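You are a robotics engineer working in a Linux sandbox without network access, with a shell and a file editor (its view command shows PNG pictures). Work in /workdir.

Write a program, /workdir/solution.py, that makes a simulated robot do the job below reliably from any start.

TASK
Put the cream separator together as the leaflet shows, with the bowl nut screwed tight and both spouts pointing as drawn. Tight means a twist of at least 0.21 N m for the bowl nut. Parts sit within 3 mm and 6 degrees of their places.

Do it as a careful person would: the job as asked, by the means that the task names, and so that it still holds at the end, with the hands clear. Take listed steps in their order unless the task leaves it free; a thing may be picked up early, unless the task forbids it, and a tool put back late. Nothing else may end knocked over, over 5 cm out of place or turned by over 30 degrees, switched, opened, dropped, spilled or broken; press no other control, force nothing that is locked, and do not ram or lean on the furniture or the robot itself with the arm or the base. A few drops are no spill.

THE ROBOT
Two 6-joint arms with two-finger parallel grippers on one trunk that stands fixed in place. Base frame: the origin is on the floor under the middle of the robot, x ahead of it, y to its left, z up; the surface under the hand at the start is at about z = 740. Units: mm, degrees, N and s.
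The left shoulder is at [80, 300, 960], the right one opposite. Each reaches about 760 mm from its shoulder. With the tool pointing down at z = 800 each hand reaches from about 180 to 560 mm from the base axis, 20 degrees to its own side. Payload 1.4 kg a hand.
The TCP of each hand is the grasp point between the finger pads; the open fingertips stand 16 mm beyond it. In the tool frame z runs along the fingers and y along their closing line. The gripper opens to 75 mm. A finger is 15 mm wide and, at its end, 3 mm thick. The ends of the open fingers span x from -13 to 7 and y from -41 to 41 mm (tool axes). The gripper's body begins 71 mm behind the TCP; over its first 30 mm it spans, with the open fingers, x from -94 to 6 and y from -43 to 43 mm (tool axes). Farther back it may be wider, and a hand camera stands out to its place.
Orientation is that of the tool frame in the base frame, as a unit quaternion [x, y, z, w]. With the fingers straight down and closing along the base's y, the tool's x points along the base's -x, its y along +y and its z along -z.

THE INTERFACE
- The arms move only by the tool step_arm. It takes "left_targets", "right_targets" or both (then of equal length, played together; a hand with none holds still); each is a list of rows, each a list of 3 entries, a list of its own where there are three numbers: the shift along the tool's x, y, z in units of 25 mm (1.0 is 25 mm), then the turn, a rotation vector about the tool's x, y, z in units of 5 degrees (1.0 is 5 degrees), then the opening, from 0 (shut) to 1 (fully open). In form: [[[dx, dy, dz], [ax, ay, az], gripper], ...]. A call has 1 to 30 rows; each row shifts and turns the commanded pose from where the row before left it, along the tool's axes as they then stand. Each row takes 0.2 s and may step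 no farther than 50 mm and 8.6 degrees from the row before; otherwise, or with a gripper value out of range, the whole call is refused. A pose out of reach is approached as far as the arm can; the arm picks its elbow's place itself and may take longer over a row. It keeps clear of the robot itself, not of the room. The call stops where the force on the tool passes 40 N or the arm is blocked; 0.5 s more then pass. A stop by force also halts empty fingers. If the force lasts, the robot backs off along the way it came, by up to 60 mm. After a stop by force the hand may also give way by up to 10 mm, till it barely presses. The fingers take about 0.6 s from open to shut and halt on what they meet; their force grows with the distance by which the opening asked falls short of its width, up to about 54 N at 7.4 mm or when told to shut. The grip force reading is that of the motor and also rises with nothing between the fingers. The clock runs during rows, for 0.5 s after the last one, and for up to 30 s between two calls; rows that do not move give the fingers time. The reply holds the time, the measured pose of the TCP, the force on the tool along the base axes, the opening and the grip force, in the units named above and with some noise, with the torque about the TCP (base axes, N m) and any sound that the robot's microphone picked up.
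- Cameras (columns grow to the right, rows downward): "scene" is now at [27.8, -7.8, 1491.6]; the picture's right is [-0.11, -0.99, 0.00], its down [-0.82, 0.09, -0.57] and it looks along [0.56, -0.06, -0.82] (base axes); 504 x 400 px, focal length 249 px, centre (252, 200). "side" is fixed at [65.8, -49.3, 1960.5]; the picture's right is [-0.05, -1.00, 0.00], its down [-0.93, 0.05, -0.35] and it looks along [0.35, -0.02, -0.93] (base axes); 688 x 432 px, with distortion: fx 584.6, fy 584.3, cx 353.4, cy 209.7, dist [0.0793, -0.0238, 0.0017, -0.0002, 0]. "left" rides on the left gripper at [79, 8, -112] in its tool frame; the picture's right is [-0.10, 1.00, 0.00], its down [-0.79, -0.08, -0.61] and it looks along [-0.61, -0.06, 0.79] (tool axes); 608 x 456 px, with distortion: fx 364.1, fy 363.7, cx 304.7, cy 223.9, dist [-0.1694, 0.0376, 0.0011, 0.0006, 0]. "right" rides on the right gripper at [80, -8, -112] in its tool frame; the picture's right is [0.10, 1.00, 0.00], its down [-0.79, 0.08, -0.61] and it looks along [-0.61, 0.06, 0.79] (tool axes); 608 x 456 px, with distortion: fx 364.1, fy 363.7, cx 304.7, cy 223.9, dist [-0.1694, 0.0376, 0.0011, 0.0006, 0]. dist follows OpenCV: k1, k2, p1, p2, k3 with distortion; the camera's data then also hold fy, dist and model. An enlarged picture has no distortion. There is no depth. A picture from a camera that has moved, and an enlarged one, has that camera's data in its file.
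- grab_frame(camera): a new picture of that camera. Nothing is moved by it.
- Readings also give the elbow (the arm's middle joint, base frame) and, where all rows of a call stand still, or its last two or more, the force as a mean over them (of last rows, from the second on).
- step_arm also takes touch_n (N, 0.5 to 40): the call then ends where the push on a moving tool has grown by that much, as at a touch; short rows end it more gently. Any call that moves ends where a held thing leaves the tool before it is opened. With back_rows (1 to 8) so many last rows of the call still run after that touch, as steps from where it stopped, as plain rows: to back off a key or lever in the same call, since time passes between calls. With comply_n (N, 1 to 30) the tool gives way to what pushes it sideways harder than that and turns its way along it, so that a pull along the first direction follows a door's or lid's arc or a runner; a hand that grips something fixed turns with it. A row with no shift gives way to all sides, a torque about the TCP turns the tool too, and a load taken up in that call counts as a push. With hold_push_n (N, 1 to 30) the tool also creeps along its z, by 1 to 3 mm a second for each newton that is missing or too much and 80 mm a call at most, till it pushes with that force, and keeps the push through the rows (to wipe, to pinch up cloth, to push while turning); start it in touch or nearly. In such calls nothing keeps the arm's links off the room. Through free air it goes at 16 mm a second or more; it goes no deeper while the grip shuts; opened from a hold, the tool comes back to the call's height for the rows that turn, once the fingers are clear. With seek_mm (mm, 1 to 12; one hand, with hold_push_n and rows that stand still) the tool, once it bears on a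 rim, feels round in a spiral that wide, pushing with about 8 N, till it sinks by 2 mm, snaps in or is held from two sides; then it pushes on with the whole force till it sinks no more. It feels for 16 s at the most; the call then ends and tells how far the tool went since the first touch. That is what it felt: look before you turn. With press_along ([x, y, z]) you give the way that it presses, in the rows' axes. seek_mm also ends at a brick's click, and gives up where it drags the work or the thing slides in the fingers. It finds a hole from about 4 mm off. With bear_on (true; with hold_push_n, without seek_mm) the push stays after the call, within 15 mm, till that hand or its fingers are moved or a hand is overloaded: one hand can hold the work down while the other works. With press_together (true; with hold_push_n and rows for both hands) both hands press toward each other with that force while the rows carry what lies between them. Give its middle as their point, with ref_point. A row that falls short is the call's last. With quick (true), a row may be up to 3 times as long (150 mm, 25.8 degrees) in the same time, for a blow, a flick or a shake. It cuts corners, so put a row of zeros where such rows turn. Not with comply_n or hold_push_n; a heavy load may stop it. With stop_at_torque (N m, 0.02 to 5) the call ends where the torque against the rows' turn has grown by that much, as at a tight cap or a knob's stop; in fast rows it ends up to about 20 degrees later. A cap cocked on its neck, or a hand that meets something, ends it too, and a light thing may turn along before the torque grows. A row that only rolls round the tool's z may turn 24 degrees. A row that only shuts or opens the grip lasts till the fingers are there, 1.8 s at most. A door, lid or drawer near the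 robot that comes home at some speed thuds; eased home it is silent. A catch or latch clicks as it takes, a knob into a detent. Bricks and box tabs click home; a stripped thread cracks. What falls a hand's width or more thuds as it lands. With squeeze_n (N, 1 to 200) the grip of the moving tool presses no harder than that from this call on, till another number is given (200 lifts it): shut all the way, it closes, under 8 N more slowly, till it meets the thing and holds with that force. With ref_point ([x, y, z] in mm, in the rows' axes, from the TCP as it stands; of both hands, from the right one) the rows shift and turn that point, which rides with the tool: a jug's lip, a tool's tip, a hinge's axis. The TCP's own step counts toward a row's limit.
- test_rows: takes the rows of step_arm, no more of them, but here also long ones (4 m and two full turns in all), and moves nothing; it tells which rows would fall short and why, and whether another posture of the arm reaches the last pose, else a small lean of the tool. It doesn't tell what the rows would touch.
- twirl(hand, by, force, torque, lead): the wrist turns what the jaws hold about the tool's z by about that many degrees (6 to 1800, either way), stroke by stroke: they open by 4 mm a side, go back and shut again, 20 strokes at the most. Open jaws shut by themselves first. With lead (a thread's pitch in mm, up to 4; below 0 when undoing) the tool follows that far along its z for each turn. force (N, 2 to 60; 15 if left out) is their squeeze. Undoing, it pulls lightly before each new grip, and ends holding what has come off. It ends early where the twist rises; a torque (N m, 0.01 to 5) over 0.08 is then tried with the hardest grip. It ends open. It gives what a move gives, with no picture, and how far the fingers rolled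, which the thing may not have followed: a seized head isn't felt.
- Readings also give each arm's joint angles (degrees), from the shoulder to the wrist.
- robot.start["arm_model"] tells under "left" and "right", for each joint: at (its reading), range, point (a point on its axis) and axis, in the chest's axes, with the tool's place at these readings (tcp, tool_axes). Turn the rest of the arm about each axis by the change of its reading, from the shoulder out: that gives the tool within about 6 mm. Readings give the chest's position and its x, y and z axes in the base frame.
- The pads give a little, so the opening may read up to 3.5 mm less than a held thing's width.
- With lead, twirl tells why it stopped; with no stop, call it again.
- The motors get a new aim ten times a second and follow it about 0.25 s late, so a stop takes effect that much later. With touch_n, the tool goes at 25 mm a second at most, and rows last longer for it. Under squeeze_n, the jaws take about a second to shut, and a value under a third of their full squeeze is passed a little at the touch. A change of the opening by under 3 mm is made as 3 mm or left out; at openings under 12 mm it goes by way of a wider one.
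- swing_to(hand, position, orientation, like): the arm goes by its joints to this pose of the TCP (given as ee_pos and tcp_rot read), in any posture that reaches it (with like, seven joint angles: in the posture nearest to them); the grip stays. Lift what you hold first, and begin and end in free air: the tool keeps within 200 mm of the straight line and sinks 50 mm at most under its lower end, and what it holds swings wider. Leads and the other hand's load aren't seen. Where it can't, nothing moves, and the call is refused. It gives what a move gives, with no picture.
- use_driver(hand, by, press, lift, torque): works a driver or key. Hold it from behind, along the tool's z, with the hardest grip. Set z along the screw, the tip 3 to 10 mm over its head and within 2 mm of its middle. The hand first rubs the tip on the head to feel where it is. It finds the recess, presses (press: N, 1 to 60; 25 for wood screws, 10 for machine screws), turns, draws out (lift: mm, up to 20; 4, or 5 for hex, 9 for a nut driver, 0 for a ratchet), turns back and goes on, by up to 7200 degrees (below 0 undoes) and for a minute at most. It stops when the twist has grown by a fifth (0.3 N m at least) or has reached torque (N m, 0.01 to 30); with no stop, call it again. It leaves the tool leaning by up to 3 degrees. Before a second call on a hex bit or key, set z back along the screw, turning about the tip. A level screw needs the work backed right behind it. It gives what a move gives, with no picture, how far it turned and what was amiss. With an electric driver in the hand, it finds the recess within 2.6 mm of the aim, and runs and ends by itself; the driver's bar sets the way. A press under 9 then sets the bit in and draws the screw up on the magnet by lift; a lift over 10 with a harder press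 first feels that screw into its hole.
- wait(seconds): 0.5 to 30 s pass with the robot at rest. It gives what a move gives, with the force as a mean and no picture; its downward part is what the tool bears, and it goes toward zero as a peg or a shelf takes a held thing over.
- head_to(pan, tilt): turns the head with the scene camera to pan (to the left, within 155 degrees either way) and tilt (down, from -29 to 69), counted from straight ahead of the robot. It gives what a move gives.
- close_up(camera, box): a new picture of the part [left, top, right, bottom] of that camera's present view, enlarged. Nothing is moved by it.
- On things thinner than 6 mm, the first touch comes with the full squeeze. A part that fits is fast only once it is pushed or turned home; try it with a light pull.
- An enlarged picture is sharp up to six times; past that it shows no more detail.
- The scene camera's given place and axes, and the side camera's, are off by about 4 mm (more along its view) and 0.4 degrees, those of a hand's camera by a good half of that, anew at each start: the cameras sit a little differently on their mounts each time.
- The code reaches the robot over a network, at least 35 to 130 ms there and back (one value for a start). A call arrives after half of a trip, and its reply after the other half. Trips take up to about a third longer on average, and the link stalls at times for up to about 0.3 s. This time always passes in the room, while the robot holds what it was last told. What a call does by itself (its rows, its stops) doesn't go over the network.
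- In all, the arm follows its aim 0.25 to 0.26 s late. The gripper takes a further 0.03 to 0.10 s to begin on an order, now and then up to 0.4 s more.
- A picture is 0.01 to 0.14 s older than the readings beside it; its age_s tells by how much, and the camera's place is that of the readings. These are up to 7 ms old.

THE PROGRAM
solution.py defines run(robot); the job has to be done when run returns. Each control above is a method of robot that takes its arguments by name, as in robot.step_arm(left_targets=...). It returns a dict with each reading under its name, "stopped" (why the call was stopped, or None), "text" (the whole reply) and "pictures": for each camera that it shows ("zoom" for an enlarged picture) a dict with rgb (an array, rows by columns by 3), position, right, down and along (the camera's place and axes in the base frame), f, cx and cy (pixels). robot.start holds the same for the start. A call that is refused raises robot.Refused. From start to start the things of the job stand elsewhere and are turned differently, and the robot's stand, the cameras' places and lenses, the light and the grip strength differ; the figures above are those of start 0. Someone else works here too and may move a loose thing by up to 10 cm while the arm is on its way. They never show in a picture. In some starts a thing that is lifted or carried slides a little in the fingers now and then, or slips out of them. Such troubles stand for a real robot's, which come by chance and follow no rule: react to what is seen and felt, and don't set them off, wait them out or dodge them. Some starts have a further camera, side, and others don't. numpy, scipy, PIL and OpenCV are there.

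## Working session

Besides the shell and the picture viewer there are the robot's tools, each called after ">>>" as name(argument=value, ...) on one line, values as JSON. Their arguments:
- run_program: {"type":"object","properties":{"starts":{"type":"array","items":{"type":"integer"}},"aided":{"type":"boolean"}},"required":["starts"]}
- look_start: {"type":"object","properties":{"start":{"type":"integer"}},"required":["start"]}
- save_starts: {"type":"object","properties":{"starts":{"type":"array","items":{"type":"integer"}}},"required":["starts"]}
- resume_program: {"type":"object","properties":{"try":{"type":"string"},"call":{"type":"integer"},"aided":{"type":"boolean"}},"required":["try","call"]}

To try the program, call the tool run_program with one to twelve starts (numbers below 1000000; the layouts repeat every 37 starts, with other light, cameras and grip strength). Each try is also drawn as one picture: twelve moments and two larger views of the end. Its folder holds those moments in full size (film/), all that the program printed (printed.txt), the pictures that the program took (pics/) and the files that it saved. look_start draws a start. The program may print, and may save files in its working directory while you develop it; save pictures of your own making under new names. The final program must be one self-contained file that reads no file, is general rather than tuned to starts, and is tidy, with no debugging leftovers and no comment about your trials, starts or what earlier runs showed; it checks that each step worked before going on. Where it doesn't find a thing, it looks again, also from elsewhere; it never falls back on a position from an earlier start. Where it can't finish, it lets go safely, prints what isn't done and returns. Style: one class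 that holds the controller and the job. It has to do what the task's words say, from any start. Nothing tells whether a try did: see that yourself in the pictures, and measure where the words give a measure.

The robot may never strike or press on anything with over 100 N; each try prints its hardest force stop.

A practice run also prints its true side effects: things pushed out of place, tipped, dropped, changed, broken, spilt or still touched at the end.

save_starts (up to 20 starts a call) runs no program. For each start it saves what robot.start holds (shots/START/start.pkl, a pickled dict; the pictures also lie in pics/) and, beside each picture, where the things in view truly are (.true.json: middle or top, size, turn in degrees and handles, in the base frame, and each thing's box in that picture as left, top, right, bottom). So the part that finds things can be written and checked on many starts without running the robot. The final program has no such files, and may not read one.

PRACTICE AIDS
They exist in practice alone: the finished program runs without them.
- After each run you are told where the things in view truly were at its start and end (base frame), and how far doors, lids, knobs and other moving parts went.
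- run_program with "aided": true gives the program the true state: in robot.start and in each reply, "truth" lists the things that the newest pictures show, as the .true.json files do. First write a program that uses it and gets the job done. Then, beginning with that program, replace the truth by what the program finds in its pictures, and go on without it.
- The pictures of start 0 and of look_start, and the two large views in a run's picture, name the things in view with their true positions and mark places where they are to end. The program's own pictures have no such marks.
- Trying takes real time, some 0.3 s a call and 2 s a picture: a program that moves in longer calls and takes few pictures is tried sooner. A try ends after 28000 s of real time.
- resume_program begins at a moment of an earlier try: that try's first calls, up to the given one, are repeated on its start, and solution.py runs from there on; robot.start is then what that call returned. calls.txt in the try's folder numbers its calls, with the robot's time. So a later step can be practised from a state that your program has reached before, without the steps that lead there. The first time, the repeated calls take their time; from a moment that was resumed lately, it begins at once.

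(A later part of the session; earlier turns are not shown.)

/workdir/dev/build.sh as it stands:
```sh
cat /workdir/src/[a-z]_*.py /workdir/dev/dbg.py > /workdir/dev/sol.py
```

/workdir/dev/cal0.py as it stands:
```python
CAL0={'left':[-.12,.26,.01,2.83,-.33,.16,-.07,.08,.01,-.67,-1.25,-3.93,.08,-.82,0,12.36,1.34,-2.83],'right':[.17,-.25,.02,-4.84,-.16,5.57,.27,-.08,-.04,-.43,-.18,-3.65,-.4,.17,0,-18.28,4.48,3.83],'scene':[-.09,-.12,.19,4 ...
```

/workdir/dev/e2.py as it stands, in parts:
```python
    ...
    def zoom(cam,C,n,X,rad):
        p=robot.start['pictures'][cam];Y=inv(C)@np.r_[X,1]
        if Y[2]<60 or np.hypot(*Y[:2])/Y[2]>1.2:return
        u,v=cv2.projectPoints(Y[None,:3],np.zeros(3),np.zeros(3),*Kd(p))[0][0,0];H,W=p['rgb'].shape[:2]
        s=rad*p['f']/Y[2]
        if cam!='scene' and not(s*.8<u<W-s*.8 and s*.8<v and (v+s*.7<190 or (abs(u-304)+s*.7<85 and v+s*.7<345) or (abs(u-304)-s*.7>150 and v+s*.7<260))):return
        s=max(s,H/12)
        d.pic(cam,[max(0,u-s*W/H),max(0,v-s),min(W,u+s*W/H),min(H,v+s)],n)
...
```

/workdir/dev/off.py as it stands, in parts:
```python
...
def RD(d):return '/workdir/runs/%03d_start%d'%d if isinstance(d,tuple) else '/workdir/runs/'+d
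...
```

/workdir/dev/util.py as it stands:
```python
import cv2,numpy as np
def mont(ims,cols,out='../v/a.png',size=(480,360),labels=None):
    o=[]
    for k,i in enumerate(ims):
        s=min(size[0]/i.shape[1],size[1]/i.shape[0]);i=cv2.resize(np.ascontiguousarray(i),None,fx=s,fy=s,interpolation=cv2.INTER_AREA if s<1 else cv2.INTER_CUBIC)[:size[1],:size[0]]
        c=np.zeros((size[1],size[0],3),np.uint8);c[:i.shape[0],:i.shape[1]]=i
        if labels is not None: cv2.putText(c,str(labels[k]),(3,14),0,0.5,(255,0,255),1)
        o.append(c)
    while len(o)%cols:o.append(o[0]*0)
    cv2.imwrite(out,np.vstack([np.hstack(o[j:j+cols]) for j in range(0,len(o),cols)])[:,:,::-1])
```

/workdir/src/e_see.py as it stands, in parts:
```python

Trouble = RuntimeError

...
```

>>> run_program(starts=[3,5,7,9,11,13,14,15,16,17,18,20], aided=true)

```text
start 3: the program ran to its end; ended at 1686 s after 1149 calls; force stops 0; side effects: none; picture: runs/021_start3/film.png
truly, at the start (base frame, mm): bowl bottom middle [646.0, -151.0, 780.0], turned -159.0 degrees; rubber ring middle [501.0, -327.0, 751.0], turned -57.0 degrees; distributor cone middle [585.0, -440.0, 759.0], turned -64.0 degrees; cone disc middle [303.0, -276.0, 768.0], turned -89.0 degrees; cone disc middle [305.0, -358.0, 768.0], turned -89.0 degrees; cone disc middle [307.0, -440.0, 768.0], turned -89.0 degrees; cone disc middle [310.0, -522.0, 768.0], turned -89.0 degrees; cone disc middle [385.0, -274.0, 768.0], turned -89.0 degrees; cone disc middle [387.0, -356.0, 768.0], turned -89.0 degrees; cone disc middle [391.0, -520.0, 768.0], turned -89.0 degrees; necked disc middle [389.0, -438.0, 773.0], turned -89.0 degrees; bowl hood middle [610.0, -287.0, 769.0], turned 143.0 degrees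; milk spout middle [564.0, 72.0, 769.0], turned 161.0 degrees; cream spout middle [315.0, 352.0, 757.0], turned 70.0 degrees; float chamber middle [348.0, 65.0, 761.0], turned -95.0 degrees; float middle [344.0, -46.0, 753.0], turned -100.0 degrees
truly, at the end (base frame, mm): bowl bottom middle [500.0, -120.0, 886.0], turned -155.0 degrees; rubber ring middle [500.0, -119.0, 853.0], turned 1.0 degrees; distributor cone middle [500.0, -120.0, 882.0], turned -39.0 degrees; cone disc middle [501.0, -120.0, 887.0], turned -54.0 degrees; cone disc middle [500.0, -120.0, 884.0], turned -46.0 degrees; cone disc middle [501.0, -120.0, 881.0], turned -94.0 degrees; cone disc middle [501.0, -121.0, 878.0], turned -37.0 degrees; cone disc middle [501.0, -120.0, 875.0], turned -85.0 degrees; cone disc middle [501.0, -120.0, 872.0], turned -102.0 degrees; cone disc middle [500.0, -120.0, 869.0], turned -42.0 degrees; necked disc middle [500.0, -120.0, 895.0], turned -65.0 degrees; bowl hood middle [500.0, -120.0, 884.0], turned -8.0 degrees; milk spout middle [499.0, -87.0, 874.0], turned 94.0 degrees; cream spout middle [502.0, -152.0, 914.0], turned -88.0 degrees; float chamber middle [500.0, -119.0, 945.0], turned -126.0 degrees; float middle [499.0, -120.0, 947.0], turned -120.0 degrees
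fitted 17

start 5: the program ran to its end; ended at 1747 s after 1351 calls; force stops 0; side effects: sep plug is still touched; picture: runs/021_start5/film.png
truly, at the start (base frame, mm): bowl bottom middle [638.0, -75.0, 780.0], turned -14.0 degrees; rubber ring middle [500.0, -243.0, 751.0], turned -76.0 degrees; distributor cone middle [594.0, -237.0, 759.0], turned -39.0 degrees; cone disc middle [261.0, -195.0, 768.0], turned -83.0 degrees; cone disc middle [271.0, -276.0, 768.0], turned -83.0 degrees; cone disc middle [280.0, -357.0, 768.0], turned -83.0 degrees; cone disc middle [290.0, -439.0, 768.0], turned -83.0 degrees; cone disc middle [342.0, -185.0, 768.0], turned -83.0 degrees; cone disc middle [352.0, -266.0, 768.0], turned -83.0 degrees; cone disc middle [371.0, -429.0, 768.0], turned -83.0 degrees; necked disc middle [361.0, -348.0, 773.0], turned -83.0 degrees; bowl hood middle [545.0, -138.0, 769.0], turned 172.0 degrees; milk spout middle [577.0, 221.0, 769.0], turned 93.0 degrees; cream spout middle [331.0, 378.0, 757.0], turned -154.0 degrees; float chamber middle [280.0, 188.0, 761.0], turned -173.0 degrees; float middle [313.0, 60.0, 753.0], turned 174.0 degrees
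truly, at the end (base frame, mm): bowl bottom middle [450.0, 30.0, 886.0], turned 23.0 degrees; rubber ring middle [450.0, 30.0, 853.0], turned 2.0 degrees; distributor cone middle [450.0, 30.0, 882.0], turned -11.0 degrees; cone disc middle [450.0, 30.0, 884.0], turned -49.0 degrees; cone disc middle [450.0, 30.0, 881.0], turned -122.0 degrees; cone disc middle [451.0, 30.0, 878.0], turned -72.0 degrees; cone disc middle [450.0, 30.0, 875.0], turned -56.0 degrees; cone disc middle [449.0, 30.0, 872.0], turned -33.0 degrees; cone disc middle [450.0, 30.0, 869.0], turned -32.0 degrees; necked disc middle [450.0, 31.0, 895.0], turned -29.0 degrees; bowl hood middle [450.0, 30.0, 884.0], turned -179.0 degrees; milk spout middle [449.0, 63.0, 875.0], turned 93.0 degrees; cream spout middle [450.0, -3.0, 914.0], turned -93.0 degrees; float chamber middle [452.0, 30.0, 945.0], turned 155.0 degrees; float middle [452.0, 29.0, 947.0], turned 180.0 degrees; milk tank middle [453.0, 30.0, 1002.0], turned 133.0 degrees
fitted 18

start 7: the program ran to its end; ended at 671 s after 513 calls; force stops 0; side effects: none; picture: runs/021_start7/film.png
truly, at the start (base frame, mm): bowl bottom middle [529.0, -243.0, 780.0], turned -6.0 degrees; rubber ring middle [405.0, -309.0, 751.0], turned -89.0 degrees; distributor cone middle [425.0, -191.0, 759.0], turned -79.0 degrees; cone disc middle [243.0, -234.0, 768.0], turned -90.0 degrees; cone disc middle [244.0, -316.0, 768.0], turned -90.0 degrees; cone disc middle [245.0, -398.0, 768.0], turned -90.0 degrees; cone disc middle [245.0, -480.0, 768.0], turned -90.0 degrees; cone disc middle [325.0, -234.0, 768.0], turned -90.0 degrees; cone disc middle [326.0, -316.0, 768.0], turned -90.0 degrees; cone disc middle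 [327.0, -480.0, 768.0], turned -90.0 degrees; necked disc middle [327.0, -398.0, 773.0], turned -90.0 degrees; bowl hood middle [520.0, -362.0, 769.0], turned -140.0 degrees; milk spout middle [515.0, 95.0, 769.0], turned -23.0 degrees; cream spout middle [264.0, 386.0, 757.0], turned -89.0 degrees; float chamber middle [318.0, 182.0, 761.0], turned 173.0 degrees; float middle [266.0, -42.0, 753.0], turned 161.0 degrees
truly, at the end (base frame, mm): bowl bottom middle [400.0, -70.0, 886.0], turned 22.0 degrees; rubber ring middle [401.0, -70.0, 853.0], turned -139.0 degrees; distributor cone middle [401.0, -70.0, 882.0], turned -69.0 degrees; cone disc middle [401.0, -71.0, 887.0], turned -76.0 degrees; cone disc middle [401.0, -71.0, 884.0], turned -67.0 degrees; cone disc middle [401.0, -70.0, 881.0], turned -98.0 degrees; cone disc middle [400.0, -71.0, 878.0], turned -45.0 degrees; cone disc middle [401.0, -70.0, 875.0], turned -88.0 degrees; cone disc middle [401.0, -71.0, 872.0], turned -69.0 degrees; cone disc middle [401.0, -70.0, 869.0], turned -39.0 degrees; necked disc middle [401.0, -70.0, 895.0], turned -46.0 degrees; bowl hood middle [401.0, -71.0, 885.0], turned -110.0 degrees; milk spout middle [515.0, 95.0, 769.0], turned -23.0 degrees; cream spout middle [264.0, 386.0, 757.0], turned -89.0 degrees; float chamber middle [318.0, 182.0, 761.0], turned 173.0 degrees; float middle [266.0, -42.0, 753.0], turned 161.0 degrees
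fitted 12

start 9: the program ran to its end; ended at 466 s after 336 calls; force stops 0; side effects: sep disc6 is still touched; picture: runs/021_start9/film.png
truly, at the start (base frame, mm): bowl bottom middle [468.0, -62.0, 780.0], turned -88.0 degrees; rubber ring middle [475.0, -161.0, 751.0], turned -118.0 degrees; distributor cone middle [530.0, -272.0, 759.0], turned -110.0 degrees; cone disc middle [257.0, -123.0, 768.0], turned -92.0 degrees; cone disc middle [255.0, -205.0, 768.0], turned -92.0 degrees; cone disc middle [252.0, -287.0, 768.0], turned -92.0 degrees; cone disc middle [250.0, -369.0, 768.0], turned -92.0 degrees; cone disc middle [339.0, -125.0, 768.0], turned -92.0 degrees; cone disc middle [337.0, -207.0, 768.0], turned -92.0 degrees; cone disc middle [332.0, -371.0, 768.0], turned -92.0 degrees; necked disc middle [334.0, -289.0, 773.0], turned -92.0 degrees; bowl hood middle [570.0, -85.0, 769.0], turned -3.0 degrees; milk spout middle [587.0, 249.0, 769.0], turned -1.0 degrees; cream spout middle [302.0, 451.0, 757.0], turned -80.0 degrees; float chamber middle [322.0, 249.0, 761.0], turned -66.0 degrees; float middle [267.0, 11.0, 753.0], turned -93.0 degrees
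truly, at the end (base frame, mm): bowl bottom middle [450.0, 80.0, 886.0], turned -90.0 degrees; rubber ring middle [451.0, 80.0, 853.0], turned -87.0 degrees; distributor cone middle [450.0, 80.0, 882.0], turned -71.0 degrees; cone disc middle [257.0, -123.0, 768.0], turned -92.0 degrees; cone disc middle [255.0, -205.0, 768.0], turned -92.0 degrees; cone disc middle [252.0, -287.0, 768.0], turned -92.0 degrees; cone disc middle [250.0, -369.0, 768.0], turned -92.0 degrees; cone disc middle [449.0, 81.0, 869.0], turned -58.0 degrees; cone disc middle [459.0, 78.0, 1006.0], turned -12.0 degrees; cone disc middle [332.0, -371.0, 768.0], turned -92.0 degrees; necked disc middle [334.0, -289.0, 773.0], turned -92.0 degrees; bowl hood middle [570.0, -85.0, 769.0], turned -3.0 degrees; milk spout middle [587.0, 249.0, 769.0], turned -1.0 degrees; cream spout middle [302.0, 451.0, 757.0], turned -80.0 degrees; float chamber middle [322.0, 249.0, 761.0], turned -66.0 degrees; float middle [267.0, 11.0, 753.0], turned -93.0 degrees
fitted 4

start 11: the program ran to its end; ended at 1332 s after 986 calls; force stops 0; side effects: sep plug is still touched; picture: runs/021_start11/film.png
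truly, at the start (base frame, mm): bowl bottom middle [471.0, -123.0, 780.0], turned 65.0 degrees; rubber ring middle [463.0, -272.0, 751.0], turned -107.0 degrees; distributor cone middle [539.0, -422.0, 759.0], turned -6.0 degrees; cone disc middle [255.0, -164.0, 768.0], turned -91.0 degrees; cone disc middle [254.0, -246.0, 768.0], turned -91.0 degrees; cone disc middle [253.0, -328.0, 768.0], turned -91.0 degrees; cone disc middle [252.0, -410.0, 768.0], turned -91.0 degrees; cone disc middle [337.0, -165.0, 768.0], turned -91.0 degrees; cone disc middle [336.0, -247.0, 768.0], turned -91.0 degrees; cone disc middle [334.0, -411.0, 768.0], turned -91.0 degrees; necked disc middle [335.0, -329.0, 773.0], turned -91.0 degrees; bowl hood middle [601.0, -324.0, 769.0], turned -120.0 degrees; milk spout middle [584.0, 229.0, 769.0], turned -5.0 degrees; cream spout middle [306.0, 531.0, 757.0], turned 97.0 degrees; float chamber middle [387.0, 208.0, 761.0], turned -2.0 degrees; float middle [311.0, 34.0, 753.0], turned 87.0 degrees
truly, at the end (base frame, mm): bowl bottom middle [450.0, 30.0, 886.0], turned 83.0 degrees; rubber ring middle [451.0, 29.0, 853.0], turned -164.0 degrees; distributor cone middle [450.0, 30.0, 882.0], turned 34.0 degrees; cone disc middle [451.0, 30.0, 878.0], turned -61.0 degrees; cone disc middle [451.0, 30.0, 881.0], turned -71.0 degrees; cone disc middle [450.0, 31.0, 884.0], turned -129.0 degrees; cone disc middle [451.0, 31.0, 887.0], turned -92.0 degrees; cone disc middle [450.0, 30.0, 869.0], turned -70.0 degrees; cone disc middle [451.0, 30.0, 872.0], turned -31.0 degrees; cone disc middle [450.0, 30.0, 875.0], turned -39.0 degrees; necked disc middle [451.0, 30.0, 895.0], turned -27.0 degrees; bowl hood middle [451.0, 30.0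, 884.0], turned -88.0 degrees; milk spout middle [452.0, 63.0, 874.0], turned 88.0 degrees; cream spout middle [450.0, -3.0, 914.0], turned -92.0 degrees; float chamber middle [452.0, 31.0, 945.0], turned -26.0 degrees; float middle [454.0, 32.0, 947.0], turned 95.0 degrees
fitted 18

start 13: the program ran to its end; ended at 1366 s after 1027 calls; force stops 0; side effects: sep plug is still touched; picture: runs/021_start13/film.png
truly, at the start (base frame, mm): bowl bottom middle [639.0, -30.0, 780.0], turned 165.0 degrees; rubber ring middle [576.0, -223.0, 751.0], turned -99.0 degrees; distributor cone middle [481.0, -237.0, 759.0], turned -124.0 degrees; cone disc middle [274.0, -127.0, 768.0], turned -90.0 degrees; cone disc middle [274.0, -209.0, 768.0], turned -90.0 degrees; cone disc middle [274.0, -291.0, 768.0], turned -90.0 degrees; cone disc middle [274.0, -373.0, 768.0], turned -90.0 degrees; cone disc middle [356.0, -128.0, 768.0], turned -90.0 degrees; cone disc middle [356.0, -210.0, 768.0], turned -90.0 degrees; cone disc middle [356.0, -374.0, 768.0], turned -90.0 degrees; necked disc middle [356.0, -292.0, 773.0], turned -90.0 degrees; bowl hood middle [451.0, -372.0, 769.0], turned 99.0 degrees; milk spout middle [618.0, 244.0, 769.0], turned 8.0 degrees; cream spout middle [311.0, 433.0, 757.0], turned -104.0 degrees; float chamber middle [384.0, 217.0, 761.0], turned 120.0 degrees; float middle [295.0, 71.0, 753.0], turned 175.0 degrees
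truly, at the end (base frame, mm): bowl bottom middle [450.0, 30.0, 886.0], turned -157.0 degrees; rubber ring middle [450.0, 30.0, 853.0], turned -60.0 degrees; distributor cone middle [450.0, 30.0, 882.0], turned -114.0 degrees; cone disc middle [451.0, 30.0, 878.0], turned -82.0 degrees; cone disc middle [451.0, 31.0, 881.0], turned -83.0 degrees; cone disc middle [450.0, 30.0, 884.0], turned -144.0 degrees; cone disc middle [450.0, 31.0, 887.0], turned 16.0 degrees; cone disc middle [451.0, 30.0, 869.0], turned -83.0 degrees; cone disc middle [450.0, 31.0, 872.0], turned -32.0 degrees; cone disc middle [451.0, 31.0, 875.0], turned -52.0 degrees; necked disc middle [450.0, 31.0, 895.0], turned -45.0 degrees; bowl hood middle [450.0, 31.0, 884.0], turned 136.0 degrees; milk spout middle [451.0, 64.0, 874.0], turned 89.0 degrees; cream spout middle [451.0, -1.0, 914.0], turned -90.0 degrees; float chamber middle [452.0, 33.0, 945.0], turned 91.0 degrees; float middle [453.0, 33.0, 947.0], turned -177.0 degrees
fitted 18

start 14: the program ran to its end; ended at 1370 s after 996 calls; force stops 0; side effects: sep tank is still touched; picture: runs/021_start14/film.png
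truly, at the start (base frame, mm): bowl bottom middle [609.0, -213.0, 780.0], turned 137.0 degrees; rubber ring middle [504.0, -339.0, 751.0], turned -70.0 degrees; distributor cone middle [535.0, -546.0, 759.0], turned 34.0 degrees; cone disc middle [327.0, -237.0, 768.0], turned -90.0 degrees; cone disc middle [327.0, -319.0, 768.0], turned -90.0 degrees; cone disc middle [327.0, -401.0, 768.0], turned -90.0 degrees; cone disc middle [327.0, -483.0, 768.0], turned -90.0 degrees; cone disc middle [409.0, -237.0, 768.0], turned -90.0 degrees; cone disc middle [409.0, -319.0, 768.0], turned -90.0 degrees; cone disc middle [409.0, -483.0, 768.0], turned -90.0 degrees; necked disc middle [409.0, -401.0, 773.0], turned -90.0 degrees; bowl hood middle [628.0, -341.0, 769.0], turned -80.0 degrees; milk spout middle [619.0, 124.0, 769.0], turned 22.0 degrees; cream spout middle [341.0, 301.0, 757.0], turned 158.0 degrees; float chamber middle [328.0, 89.0, 761.0], turned -115.0 degrees; float middle [266.0, -92.0, 753.0], turned -46.0 degrees
truly, at the end (base frame, mm): bowl bottom middle [500.0, -70.0, 886.0], turned 143.0 degrees; rubber ring middle [500.0, -69.0, 853.0], turned 32.0 degrees; distributor cone middle [500.0, -70.0, 882.0], turned 71.0 degrees; cone disc middle [501.0, -70.0, 884.0], turned -73.0 degrees; cone disc middle [500.0, -70.0, 887.0], turned -42.0 degrees; cone disc middle [499.0, -70.0, 881.0], turned -79.0 degrees; cone disc middle [500.0, -70.0, 878.0], turned -38.0 degrees; cone disc middle [500.0, -69.0, 875.0], turned -78.0 degrees; cone disc middle [501.0, -70.0, 872.0], turned -89.0 degrees; cone disc middle [500.0, -69.0, 869.0], turned -48.0 degrees; necked disc middle [501.0, -69.0, 895.0], turned -51.0 degrees; bowl hood middle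 [500.0, -70.0, 884.0], turned -60.0 degrees; milk spout middle [497.0, -38.0, 874.0], turned 95.0 degrees; cream spout middle [501.0, -103.0, 914.0], turned -90.0 degrees; float chamber middle [501.0, -70.0, 947.0], turned -147.0 degrees; float middle [502.0, -69.0, 949.0], turned -86.0 degrees
fitted 17

start 15: the program ran to its end; ended at 1427 s after 1109 calls; force stops 0; side effects: sep plug is still touched; picture: runs/021_start15/film.png
truly, at the start (base frame, mm): bowl bottom middle [510.0, -60.0, 780.0], turned 155.0 degrees; rubber ring middle [513.0, -162.0, 751.0], turned -75.0 degrees; distributor cone middle [617.0, -196.0, 759.0], turned -17.0 degrees; cone disc middle [325.0, -92.0, 768.0], turned -90.0 degrees; cone disc middle [325.0, -174.0, 768.0], turned -90.0 degrees; cone disc middle [324.0, -256.0, 768.0], turned -90.0 degrees; cone disc middle [324.0, -338.0, 768.0], turned -90.0 degrees; cone disc middle [407.0, -92.0, 768.0], turned -90.0 degrees; cone disc middle [407.0, -174.0, 768.0], turned -90.0 degrees; cone disc middle [406.0, -338.0, 768.0], turned -90.0 degrees; necked disc middle [406.0, -256.0, 773.0], turned -90.0 degrees; bowl hood middle [614.0, -89.0, 769.0], turned 173.0 degrees; milk spout middle [650.0, 190.0, 769.0], turned -135.0 degrees; cream spout middle [380.0, 452.0, 757.0], turned -108.0 degrees; float chamber middle [352.0, 254.0, 761.0], turned 38.0 degrees; float middle [334.0, 57.0, 753.0], turned 164.0 degrees
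truly, at the end (base frame, mm): bowl bottom middle [500.0, 80.0, 886.0], turned -157.0 degrees; rubber ring middle [501.0, 80.0, 853.0], turned -82.0 degrees; distributor cone middle [500.0, 80.0, 882.0], turned 15.0 degrees; cone disc middle [500.0, 81.0, 878.0], turned -63.0 degrees; cone disc middle [500.0, 80.0, 881.0], turned -54.0 degrees; cone disc middle [499.0, 79.0, 884.0], turned -117.0 degrees; cone disc middle [500.0, 80.0, 887.0], turned 5.0 degrees; cone disc middle [499.0, 80.0, 869.0], turned -71.0 degrees; cone disc middle [500.0, 80.0, 872.0], turned -27.0 degrees; cone disc middle [499.0, 80.0, 875.0], turned -44.0 degrees; necked disc middle [500.0, 80.0, 895.0], turned -100.0 degrees; bowl hood middle [501.0, 80.0, 884.0], turned -174.0 degrees; milk spout middle [501.0, 112.0, 874.0], turned 89.0 degrees; cream spout middle [500.0, 45.0, 914.0], turned -91.0 degrees; float chamber middle [501.0, 78.0, 945.0], turned 10.0 degrees; float middle [500.0, 79.0, 947.0], turned 173.0 degrees
fitted 18

start 16: the program ran to its end; ended at 1332 s after 1073 calls; force stops 0; side effects: none; picture: runs/021_start16/film.png
truly, at the start (base frame, mm): bowl bottom middle [542.0, -503.0, 780.0], turned -82.0 degrees; rubber ring middle [551.0, -233.0, 751.0], turned -90.0 degrees; distributor cone middle [647.0, -335.0, 759.0], turned -179.0 degrees; cone disc middle [334.0, -298.0, 768.0], turned -86.0 degrees; cone disc middle [340.0, -380.0, 768.0], turned -86.0 degrees; cone disc middle [346.0, -462.0, 768.0], turned -86.0 degrees; cone disc middle [351.0, -544.0, 768.0], turned -86.0 degrees; cone disc middle [416.0, -293.0, 768.0], turned -86.0 degrees; cone disc middle [422.0, -374.0, 768.0], turned -86.0 degrees; cone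 disc middle [433.0, -538.0, 768.0], turned -86.0 degrees; necked disc middle [427.0, -456.0, 773.0], turned -86.0 degrees; bowl hood middle [652.0, -119.0, 769.0], turned 19.0 degrees; milk spout middle [639.0, 120.0, 769.0], turned 173.0 degrees; cream spout middle [395.0, 315.0, 757.0], turned 108.0 degrees; float chamber middle [299.0, 99.0, 761.0], turned -111.0 degrees; float middle [433.0, 49.0, 753.0], turned 143.0 degrees
truly, at the end (base frame, mm): bowl bottom middle [500.0, -70.0, 886.0], turned -36.0 degrees; rubber ring middle [500.0, -69.0, 853.0], turned -53.0 degrees; distributor cone middle [500.0, -70.0, 882.0], turned -159.0 degrees; cone disc middle [501.0, -70.0, 887.0], turned -61.0 degrees; cone disc middle [501.0, -69.0, 884.0], turned -49.0 degrees; cone disc middle [500.0, -70.0, 881.0], turned -109.0 degrees; cone disc middle [500.0, -69.0, 878.0], turned -33.0 degrees; cone disc middle [500.0, -70.0, 875.0], turned -70.0 degrees; cone disc middle [499.0, -70.0, 872.0], turned -101.0 degrees; cone disc middle [501.0, -70.0, 869.0], turned -27.0 degrees; necked disc middle [500.0, -70.0, 895.0], turned -48.0 degrees; bowl hood middle [499.0, -70.0, 884.0], turned -116.0 degrees; milk spout middle [496.0, -37.0, 874.0], turned 96.0 degrees; cream spout middle [504.0, -101.0, 914.0], turned -84.0 degrees; float chamber middle [501.0, -68.0, 945.0], turned -145.0 degrees; float middle [502.0, -69.0, 947.0], turned 172.0 degrees
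fitted 19

start 17: the program ran to its end; ended at 1256 s after 993 calls; force stops 0; side effects: none; picture: runs/021_start17/film.png
truly, at the start (base frame, mm): bowl bottom middle [664.0, -142.0, 780.0], turned -64.0 degrees; rubber ring middle [434.0, -339.0, 751.0], turned -93.0 degrees; distributor cone middle [517.0, -351.0, 759.0], turned 122.0 degrees; cone disc middle [255.0, -224.0, 768.0], turned -88.0 degrees; cone disc middle [257.0, -306.0, 768.0], turned -88.0 degrees; cone disc middle [260.0, -388.0, 768.0], turned -88.0 degrees; cone disc middle [262.0, -470.0, 768.0], turned -88.0 degrees; cone disc middle [337.0, -222.0, 768.0], turned -88.0 degrees; cone disc middle [339.0, -304.0, 768.0], turned -88.0 degrees; cone disc middle [344.0, -468.0, 768.0], turned -88.0 degrees; necked disc middle [342.0, -386.0, 773.0], turned -88.0 degrees; bowl hood middle [450.0, -233.0, 769.0], turned -133.0 degrees; milk spout middle [563.0, 116.0, 769.0], turned 4.0 degrees; cream spout middle [335.0, 398.0, 757.0], turned 3.0 degrees; float chamber middle [367.0, 107.0, 761.0], turned -152.0 degrees; float middle [574.0, 2.0, 753.0], turned -94.0 degrees
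truly, at the end (base frame, mm): bowl bottom middle [450.0, -70.0, 886.0], turned -37.0 degrees; rubber ring middle [450.0, -71.0, 853.0], turned 24.0 degrees; distributor cone middle [450.0, -70.0, 882.0], turned 144.0 degrees; cone disc middle [450.0, -70.0, 887.0], turned -76.0 degrees; cone disc middle [451.0, -71.0, 884.0], turned -64.0 degrees; cone disc middle [450.0, -70.0, 881.0], turned -95.0 degrees; cone disc middle [450.0, -70.0, 878.0], turned -8.0 degrees; cone disc middle [450.0, -71.0, 875.0], turned -83.0 degrees; cone disc middle [451.0, -71.0, 872.0], turned -89.0 degrees; cone disc middle [451.0, -70.0, 869.0], turned -33.0 degrees; necked disc middle [450.0, -70.0, 895.0], turned -56.0 degrees; bowl hood middle [450.0, -70.0, 884.0], turned -149.0 degrees; milk spout middle [450.0, -37.0, 874.0], turned 90.0 degrees; cream spout middle [451.0, -102.0, 914.0], turned -89.0 degrees; float chamber middle [452.0, -68.0, 945.0], turned -162.0 degrees; float middle [453.0, -68.0, 947.0], turned -83.0 degrees
fitted 19

start 18: the program ran to its end; ended at 1662 s after 1341 calls; force stops 0; side effects: sep plug is still touched; picture: runs/021_start18/film.png
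truly, at the start (base frame, mm): bowl bottom middle [530.0, -168.0, 780.0], turned 171.0 degrees; rubber ring middle [513.0, -310.0, 751.0], turned -86.0 degrees; distributor cone middle [589.0, -414.0, 759.0], turned 97.0 degrees; cone disc middle [340.0, -230.0, 768.0], turned -88.0 degrees; cone disc middle [344.0, -312.0, 768.0], turned -88.0 degrees; cone disc middle [347.0, -394.0, 768.0], turned -88.0 degrees; cone disc middle [350.0, -476.0, 768.0], turned -88.0 degrees; cone disc middle [422.0, -227.0, 768.0], turned -88.0 degrees; cone disc middle [426.0, -309.0, 768.0], turned -88.0 degrees; cone disc middle [432.0, -473.0, 768.0], turned -88.0 degrees; necked disc middle [429.0, -391.0, 773.0], turned -88.0 degrees; bowl hood middle [619.0, -281.0, 769.0], turned -139.0 degrees; milk spout middle [701.0, 115.0, 769.0], turned 76.0 degrees; cream spout middle [385.0, 415.0, 757.0], turned 100.0 degrees; float chamber middle [353.0, 176.0, 761.0], turned -87.0 degrees; float middle [358.0, -75.0, 753.0], turned 63.0 degrees
truly, at the end (base frame, mm): bowl bottom middle [500.0, -20.0, 886.0], turned -155.0 degrees; rubber ring middle [500.0, -20.0, 853.0], turned 16.0 degrees; distributor cone middle [500.0, -20.0, 882.0], turned 134.0 degrees; cone disc middle [499.0, -20.0, 887.0], turned -71.0 degrees; cone disc middle [500.0, -19.0, 884.0], turned -28.0 degrees; cone disc middle [499.0, -19.0, 881.0], turned -76.0 degrees; cone disc middle [500.0, -19.0, 878.0], turned -31.0 degrees; cone disc middle [499.0, -20.0, 875.0], turned -84.0 degrees; cone disc middle [500.0, -19.0, 872.0], turned -105.0 degrees; cone disc middle [500.0, -19.0, 869.0], turned -45.0 degrees; necked disc middle [500.0, -20.0, 895.0], turned -31.0 degrees; bowl hood middle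 [500.0, -19.0, 884.0], turned 10.0 degrees; milk spout middle [499.0, 13.0, 874.0], turned 92.0 degrees; cream spout middle [503.0, -53.0, 914.0], turned -88.0 degrees; float chamber middle [503.0, -20.0, 945.0], turned -106.0 degrees; float middle [502.0, -21.0, 947.0], turned 54.0 degrees
fitted 18

start 20: the program ran to its end; ended at 635 s after 485 calls; force stops 0; side effects: none; picture: runs/021_start20/film.png
truly, at the start (base frame, mm): bowl bottom middle [570.0, -360.0, 780.0], turned 107.0 degrees; rubber ring middle [439.0, -351.0, 751.0], turned -100.0 degrees; distributor cone middle [488.0, -500.0, 759.0], turned -5.0 degrees; cone disc middle [262.0, -269.0, 768.0], turned -90.0 degrees; cone disc middle [261.0, -351.0, 768.0], turned -90.0 degrees; cone disc middle [261.0, -433.0, 768.0], turned -90.0 degrees; cone disc middle [261.0, -515.0, 768.0], turned -90.0 degrees; cone disc middle [344.0, -269.0, 768.0], turned -90.0 degrees; cone disc middle [343.0, -351.0, 768.0], turned -90.0 degrees; cone disc middle [343.0, -515.0, 768.0], turned -90.0 degrees; necked disc middle [343.0, -433.0, 773.0], turned -90.0 degrees; bowl hood middle [462.0, -215.0, 769.0], turned -117.0 degrees; milk spout middle [564.0, 104.0, 769.0], turned -2.0 degrees; cream spout middle [281.0, 353.0, 757.0], turned 88.0 degrees; float chamber middle [294.0, 91.0, 761.0], turned 45.0 degrees; float middle [310.0, -146.0, 753.0], turned 148.0 degrees
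truly, at the end (base frame, mm): bowl bottom middle [450.0, -70.0, 886.0], turned 154.0 degrees; rubber ring middle [451.0, -70.0, 853.0], turned -162.0 degrees; distributor cone middle [450.0, -70.0, 882.0], turned 55.0 degrees; cone disc middle [450.0, -71.0, 878.0], turned -64.0 degrees; cone disc middle [450.0, -71.0, 881.0], turned 0.0 degrees; cone disc middle [451.0, -71.0, 884.0], turned 29.0 degrees; cone disc middle [450.0, -71.0, 887.0], turned -10.0 degrees; cone disc middle [450.0, -71.0, 869.0], turned -60.0 degrees; cone disc middle [449.0, -70.0, 872.0], turned -60.0 degrees; cone disc middle [450.0, -71.0, 875.0], turned -20.0 degrees; necked disc middle [450.0, -71.0, 895.0], turned -39.0 degrees; bowl hood middle [449.0, -70.0, 884.0], turned -97.0 degrees; milk spout middle [564.0, 104.0, 769.0], turned -2.0 degrees; cream spout middle [281.0, 353.0, 757.0], turned 88.0 degrees; float chamber middle [294.0, 91.0, 761.0], turned 45.0 degrees; float middle [310.0, -146.0, 753.0], turned 148.0 degrees
fitted 12
```

```bash
cd /workdir/runs; for d in 021_*; do echo "== $d"; grep -E '!!|TEXT' $d/log.txt | sed 's/RuntimeError//; s/  */ /g' | cut -c1-130 | awk '{k=$0; sub(/^#[0-9]+ [0-9]+s /,"",k); if(k==p){n++}else{if(n)print "   x" n; n=0; print}; p=k} END{if(n)print "   x" n}' | head -12; done
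```

```text
== 021_start11
#943 1276s TEXT ['stops so far: 1']
#943 1276s !! press_home ('stopped in row 5 (right hand): the arm was blocked; the commanded pose is now the measured one')
#944 1278s TEXT ['stops so far: 1']
   x3
#948 1284s TEXT ['stops so far: 2']
#948 1284s !! press_home ('stopped in row 5 (right hand): the arm was blocked; the commanded pose is now the measured one')
#949 1286s TEXT ['stops so far: 2']
   x3
#953 1292s TEXT ['stops so far: 3']
#953 1292s !! press_home ('stopped in row 5 (right hand): the arm was blocked; the commanded pose is now the measured one')
#954 1293s TEXT ['stops so far: 3']
   x4
== 021_start13
#980 1293s TEXT ['stops so far: 1']
#980 1293s !! press_home ('stopped in row 5 (left hand): the arm was blocked; the commanded pose is now the measured one')
#981 1294s TEXT ['stops so far: 1']
   x4
#986 1302s TEXT ['stops so far: 2']
#986 1302s !! press_home ('stopped in row 5 (left hand): the arm was blocked; the commanded pose is now the measured one')
#987 1303s TEXT ['stops so far: 2']
   x4
#992 1311s TEXT ['stops so far: 3']
#992 1311s !! press_home ('stopped in row 5 (left hand): the arm was blocked; the commanded pose is now the measured one')
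#993 1313s TEXT ['stops so far: 3']
   x23
== 021_start14
#716 1023s !! grip ('the hand is held back')
#989 1360s !! put ('a pose is out of reach')
   x7
#996 1370s !! install ('tank: a pose is out of reach')
== 021_start15
#1038 1335s TEXT ['stops so far: 1']
#1038 1335s !! press_home ('stopped in row 5 (left hand): the arm was blocked; the commanded pose is now the measured one')
#1039 1337s TEXT ['stops so far: 1']
   x20
#1064 1369s TEXT ['stops so far: 2']
#1064 1369s !! press_home ('stopped in row 5 (left hand): the arm was blocked; the commanded pose is now the measured one')
#1065 1370s TEXT ['stops so far: 2']
   x4
#1070 1378s TEXT ['stops so far: 3']
#1070 1378s !! press_home ('stopped in row 5 (left hand): the arm was blocked; the commanded pose is now the measured one')
#1071 1380s TEXT ['stops so far: 3']
   x4
== 021_start16
== 021_start17
#62 142s !! grip ('it is not where it was expected')
#466 606s !! grip ('stopped in row 6 (right hand): the held thing left the tool; the commanded pose is now the measured one')
#868 1110s !! put ('stopped in row 6 (left hand): the held thing left the tool; the commanded pose is now the measured one')
== 021_start18
#93 178s !! grip ('the hand is held back')
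#314 442s !! align ('the hand is held back')
#1234 1527s TEXT ['stops so far: 1']
#1234 1527s !! press_home ('stopped in row 5 (right hand): the arm was blocked; the commanded pose is now the measured one')
#1235 1529s TEXT ['stops so far: 1']
   x46
#1288 1592s TEXT ['stops so far: 2']
#1288 1592s !! press_home ('stopped in row 5 (right hand): the arm was blocked; the commanded pose is now the measured one')
#1289 1593s TEXT ['stops so far: 2']
   x4
#1294 1601s TEXT ['stops so far: 3']
#1294 1601s !! press_home ('stopped in row 5 (right hand): the arm was blocked; the commanded pose is now the measured one')
== 021_start20
#473 620s !! screw_down ('a pose is out of reach')
   x6
#485 635s !! install ('nut: a pose is out of reach')
== 021_start3
#903 1216s !! measure_fitted ('it is not where it was expected')
#988 1379s !! grip ('it is not where it was expected')
   x3
#1149 1686s !! install ('tank: it is not where it was expected')
== 021_start5
#1143 1475s TEXT ['stops so far: 1']
#1143 1475s !! press_home ('stopped in row 5 (right hand): the arm was blocked; the commanded pose is now the measured one')
#1144 1477s TEXT ['stops so far: 1']
   x43
#1194 1539s TEXT ['stops so far: 2']
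#1194 1539s !! press_home ('stopped in row 5 (right hand): the arm was blocked; the commanded pose is now the measured one')
#1195 1541s TEXT ['stops so far: 2']
   x35
#1237 1596s TEXT ['stops so far: 3']
#1237 1596s !! press_home ('stopped in row 5 (right hand): the arm was blocked; the commanded pose is now the measured one')
#1238 1598s TEXT ['stops so far: 3']
   x83
== 021_start7
#302 427s !! align ('the hand is held back')
#501 656s !! screw_down ('a pose is out of reach')
   x6
#513 671s !! install ('nut: a pose is out of reach')
== 021_start9
#101 178s !! grip ('the hand is held back')
#150 238s !! grip ('the fingers missed it')
#315 447s !! align ('the hand is held back')
#327 455s !! align ('a pose is out of reach')
#328 457s !! put ('a pose is out of reach')
#332 460s !! align ('a pose is out of reach')
#333 461s !! put ('a pose is out of reach')
   x3
#336 466s !! install ('disc: a pose is out of reach')
```

```bash
cd /workdir/runs; for s in 16 17 11 5; do echo "== $s"; grep -v TEXT 021_start$s/log.txt | grep -A400 'install plug' | grep -E 'plan|push|measure_fitted|!!| at ' | sed 's/RuntimeError//; s/  */ /g' | cut -c1-130 | head -15; done
```

```text
== 16
#1005 1235s plan plug -> r t45 s0 h-20 turn50 c1.8
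#1023 1266s at [ 3.6 1.4 247.7] lean [-1.8 -0.8] F[1.1 1.1 3.4] T[-0.05, 0.08, 0.01] o17.1
#1024 1266s at [ 3.8 1.9 247.7] lean [-2.4 -1.1] F[ 1.6 -0.2 4. ] T[-0.07, 0.06, 0.04] o17.1
#1025 1269s at [ 3.8 2.3 247.6] lean [-3. -1.4] F[-1.3 -0.1 3.1] T[0.0, 0.02, 0.0] o17.1
#1026 1271s at [ 3.6 3. 247.2] lean [-3.7 -1.8] F[ 0.5 -0.4 2.9] T[0.01, 0.05, -0.04] o17.1
#1027 1273s at [ 4.4 3.7 247. ] lean [-4.5 -2.2] F[-0.3 -0.5 3.3] T[0.01, 0.0, 0.02] o17.1
#1028 1275s at [ 4.4 3.1 247.2] lean [-5. -2.6] F[0.8 0.7 3.5] T[0.04, 0.0, 0.0] o17.1
#1042 1286s at [ 4.5 1.9 247.3] lean [-1.7 -1. ] F[1. 0.1 2.8] T[-0.07, 0.09, 0.0] o17.1
#1043 1287s at [ 4.3 2. 247.2] lean [-2.4 -1.4] F[1.7 0.3 3.6] T[-0.04, 0.05, 0.02] o17.1
#1044 1289s at [ 4.3 1.6 246.8] lean [-3. -1.6] F[-1.3 -1.4 2.1] T[0.0, 0.0, 0.02] o17.1
#1045 1291s at [ 4.4 2.4 247. ] lean [-3.7 -1.8] F[0.2 0.4 2.9] T[-0.01, 0.04, 0.0] o17.1
#1046 1294s at [ 4.1 2.5 246.7] lean [-4.3 -2.1] F[ 0.4 -0.2 4.4] T[-0.03, 0.04, -0.02] o17.1
#1047 1296s at [ 3.8 3. 246.6] lean [-4.9 -2.7] F[1.9 0.7 5.6] T[0.0, 0.04, -0.01] o17.1
#1053 1301s at [ -1.1 -1.6 241.6] lean [-0.6 -0.2] F[0.7 0.3 2.6] T[-0.05, 0.1, 0.0] o17.1
#1054 1301s at [ 1.8 -0.2 241.2] lean [-1.3 -0.5] F[-3. -0.8 2. ] T[-0.03, 0.09, 0.06] o17.1
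== 17
#916 1154s plan plug -> r t35 s0 h40 turn-10 c2.5
#936 1186s at [ 0.4 -0.1 241. ] lean [-0.6 -0.3] F[1. 0.2 3.7] T[-0.08, 0.08, 0.0] o16.6
#937 1186s at [ 0.5 0.2 240.8] lean [-0.9 -0.4] F[0.5 1.3 5.9] T[-0.11, 0.14, -0.01] o16.6
#938 1189s at [ 1.7 1.6 240.7] lean [-1.5 -0.8] F[-1.2 -1.4 2.5] T[-0.04, 0.02, 0.01] o16.6
#939 1191s at [ 2.1 1.6 240.6] lean [-1.9 -1. ] F[-0.7 0.3 4.2] T[-0.05, 0.13, -0.02] o16.6
#940 1193s at [ 1.6 2.5 240.4] lean [-2.5 -1.3] F[ 0. -0.8 6.1] T[-0.01, 0.12, 0.0] o16.6
#941 1195s at [ 3. 2.6 240.2] lean [-2.9 -1.6] F[0.5 0.7 5.9] T[-0.13, 0.1, 0.04] o16.6
#952 1204s at [ 3.4 1. 242.2] lean [-1.1 -0.8] F[0.6 0.5 1.9] T[-0.06, 0.09, 0.0] o16.6
#953 1205s at [ 2.6 0.4 240.7] lean [-1.3 -0.9] F[-0.7 -0.1 0. ] T[-0.02, 0.0, 0.02] o16.6
#954 1207s at [ 2.8 0.4 240.6] lean [-1.8 -1.2] F[ 1.4 -0.1 3.2] T[-0.04, 0.06, -0.01] o16.6
#955 1209s at [ 2.7 1. 240.3] lean [-2.4 -1.5] F[-0.3 0. 1.5] T[-0.04, 0.05, 0.02] o16.6
#956 1211s at [ 2.7 1.3 240.3] lean [-2.8 -1.8] F[1.1 0.3 3.7] T[0.01, 0.08, 0.03] o16.6
#957 1214s at [ 3.1 0.8 240.1] lean [-3.3 -2.2] F[1. 1.5 2.8] T[-0.01, 0.07, -0.02] o16.6
#973 1226s at [ 2.6 1.2 241.1] lean [-1. -0.5] F[0.9 1. 0.1] T[0.03, 0.05, -0.03] o16.6
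#974 1227s at [ 2.3 1. 240.2] lean [-1.4 -0.7] F[0.8 1.2 0.8] T[-0.06, 0.1, 0.0] o16.6
== 11
#869 1173s plan plug -> l t45 s0 h-70 turn40 c2.3
#893 1206s at [ 0.1 -0. 235.4] lean [-0. 0.] F[ 1.3 -0.9 1.8] T[0.05, 0.11, -0.01] o16.8
#896 1210s push [ -1.1 0.2 233.7] lean [ 0.3 -0.1] F[ 0.8 -1.8 9.7] T[0.0, 0.04, -0.01] o16.8
#897 1211s push [ -3.7 1.2 231.2] lean [ 0.8 -0.2] F[-1.1 0.2 12.6] T[-0.11, -0.18, 0.01] o16.8
#898 1213s push [ -6.5 3.5 222.9] lean [ 1.9 -1.2] F[-1. -0.3 17.8] T[-0.14, -0.39, -0.01] o16.8
#899 1214s push [ -7.3 3.9 217.2] lean [ 2.6 -1.7] F[ 1.6 -1.5 22.6] T[-0.21, -0.4, -0.01] o16.8
#900 1216s push [ -4.2 2.1 226.3] lean [ 1.4 -0.7] F[-0.1 -0.2 12.8] T[0.01, -0.28, 0.06] o16.8
#901 1218s push [ -0.4 0.6 230.5] lean [0.5 0.1] F[ 0.9 -0.5 -0.7] T[-0.02, -0.02, 0.04] o16.8
#906 1222s measure_fitted left plug -> [ 0.1 0.2 -2.7]
#906 1222s plan plug -> l t45 s0 h-30 turn0 c1.7
#909 1224s measure_fitted left plug -> [ 0.1 0.2 -2.6]
#916 1234s push [ -1.4 0.2 226.7] lean [ 1.5 -0.8] F[ 0.9 -0.7 11. ] T[0.02, 0.15, -0.07] o16.8
#917 1236s push [ -3.8 2.2 224.1] lean [ 2. -1.3] F[ 1.2 0.7 16.8] T[0.0, 0.1, -0.04] o16.8
#918 1238s push [ -6.1 3.8 215.9] lean [ 3.2 -2.1] F[ 2.5 -1.7 22.5] T[-0.14, 0.02, -0.04] o16.8
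#919 1239s push [ -7.5 3.5 214. ] lean [ 3.5 -2.3] F[ 0.4 0.7 24.1] T[-0.22, -0.1, -0.03] o16.8
== 5
#1082 1387s plan plug -> r t45 s0 h50 turn-10 c3.2
#1105 1423s at [ 2. 2. 247.7] lean [-1.4 -1.1] F[ 0.7 -0.3 5.2] T[-0.13, 0.12, -0.01] o16.5
#1106 1424s at [ 2.3 2.2 247.6] lean [-1.9 -1.5] F[0.5 0.3 3.2] T[-0.07, 0.1, -0.02] o16.8
#1107 1426s at [ 1.7 2.7 247.3] lean [-2.4 -1.9] F[-0.6 -0.6 3.5] T[-0.09, 0.05, -0.01] o16.5
#1108 1428s at [ 2.1 2.6 247.1] lean [-2.9 -2.3] F[-1.2 0.5 3.9] T[-0.06, 0.02, -0.01] o16.5
#1109 1430s at [ 1.8 3.4 246.9] lean [-3.2 -2.6] F[0.5 1.4 6.1] T[-0.07, 0.05, -0.01] o16.5
#1110 1432s at [ 2.5 2.6 246.9] lean [-3.6 -3.3] F[0. 1.4 5.8] T[-0.04, 0.05, 0.01] o16.5
#1119 1440s at [ 2.3 4.1 247.2] lean [-1.4 -1.2] F[ 1.1 -0.1 2.8] T[-0.07, 0.05, 0.0] o16.8
#1120 1441s at [ 2.5 4. 247.4] lean [-2.1 -1.7] F[0.9 0.5 4.1] T[-0.04, 0.08, 0.02] o16.5
#1121 1443s at [ 2.3 4.3 247.2] lean [-2.6 -2.2] F[ 1. -0.1 3.3] T[-0.06, 0.05, 0.01] o16.5
#1122 1445s at [ 2.4 4.1 247. ] lean [-3. -2.6] F[1. 1. 5.] T[-0.1, 0.03, 0.0] o16.5
#1123 1448s at [ 2.4 4.4 246.8] lean [-3.5 -3.2] F[0.8 0.9 4.1] T[0.01, 0.05, 0.04] o16.5
#1124 1450s at [ 3.1 3.5 246.5] lean [-3.9 -3.8] F[-0.5 0.6 2.8] T[0.03, -0.06, -0.01] o16.5
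#1132 1457s at [ 3.1 2.6 247.7] lean [-1.7 -1.3] F[1.4 0.6 4. ] T[-0.06, 0.12, 0.04] o16.5
#1133 1457s at [ 3.1 2.6 247.6] lean [-2.1 -1.8] F[ 0.4 -0.1 5. ] T[-0.05, 0.13, 0.04] o16.5
```

```bash
cd /workdir/dev; cat > t.py <<'E'
from off import *
ims=[cv2.imread(sorted(glob.glob(RD((21,s))+'/pics/*zoom.png'),key=lambda f:int(os.path.basename(f).split('_')[0]))[-1])[:,:,::-1] for s in(16,17)]
mont(ims,2,size=(504,400))
E
python t.py
```

```text
(no output)
```

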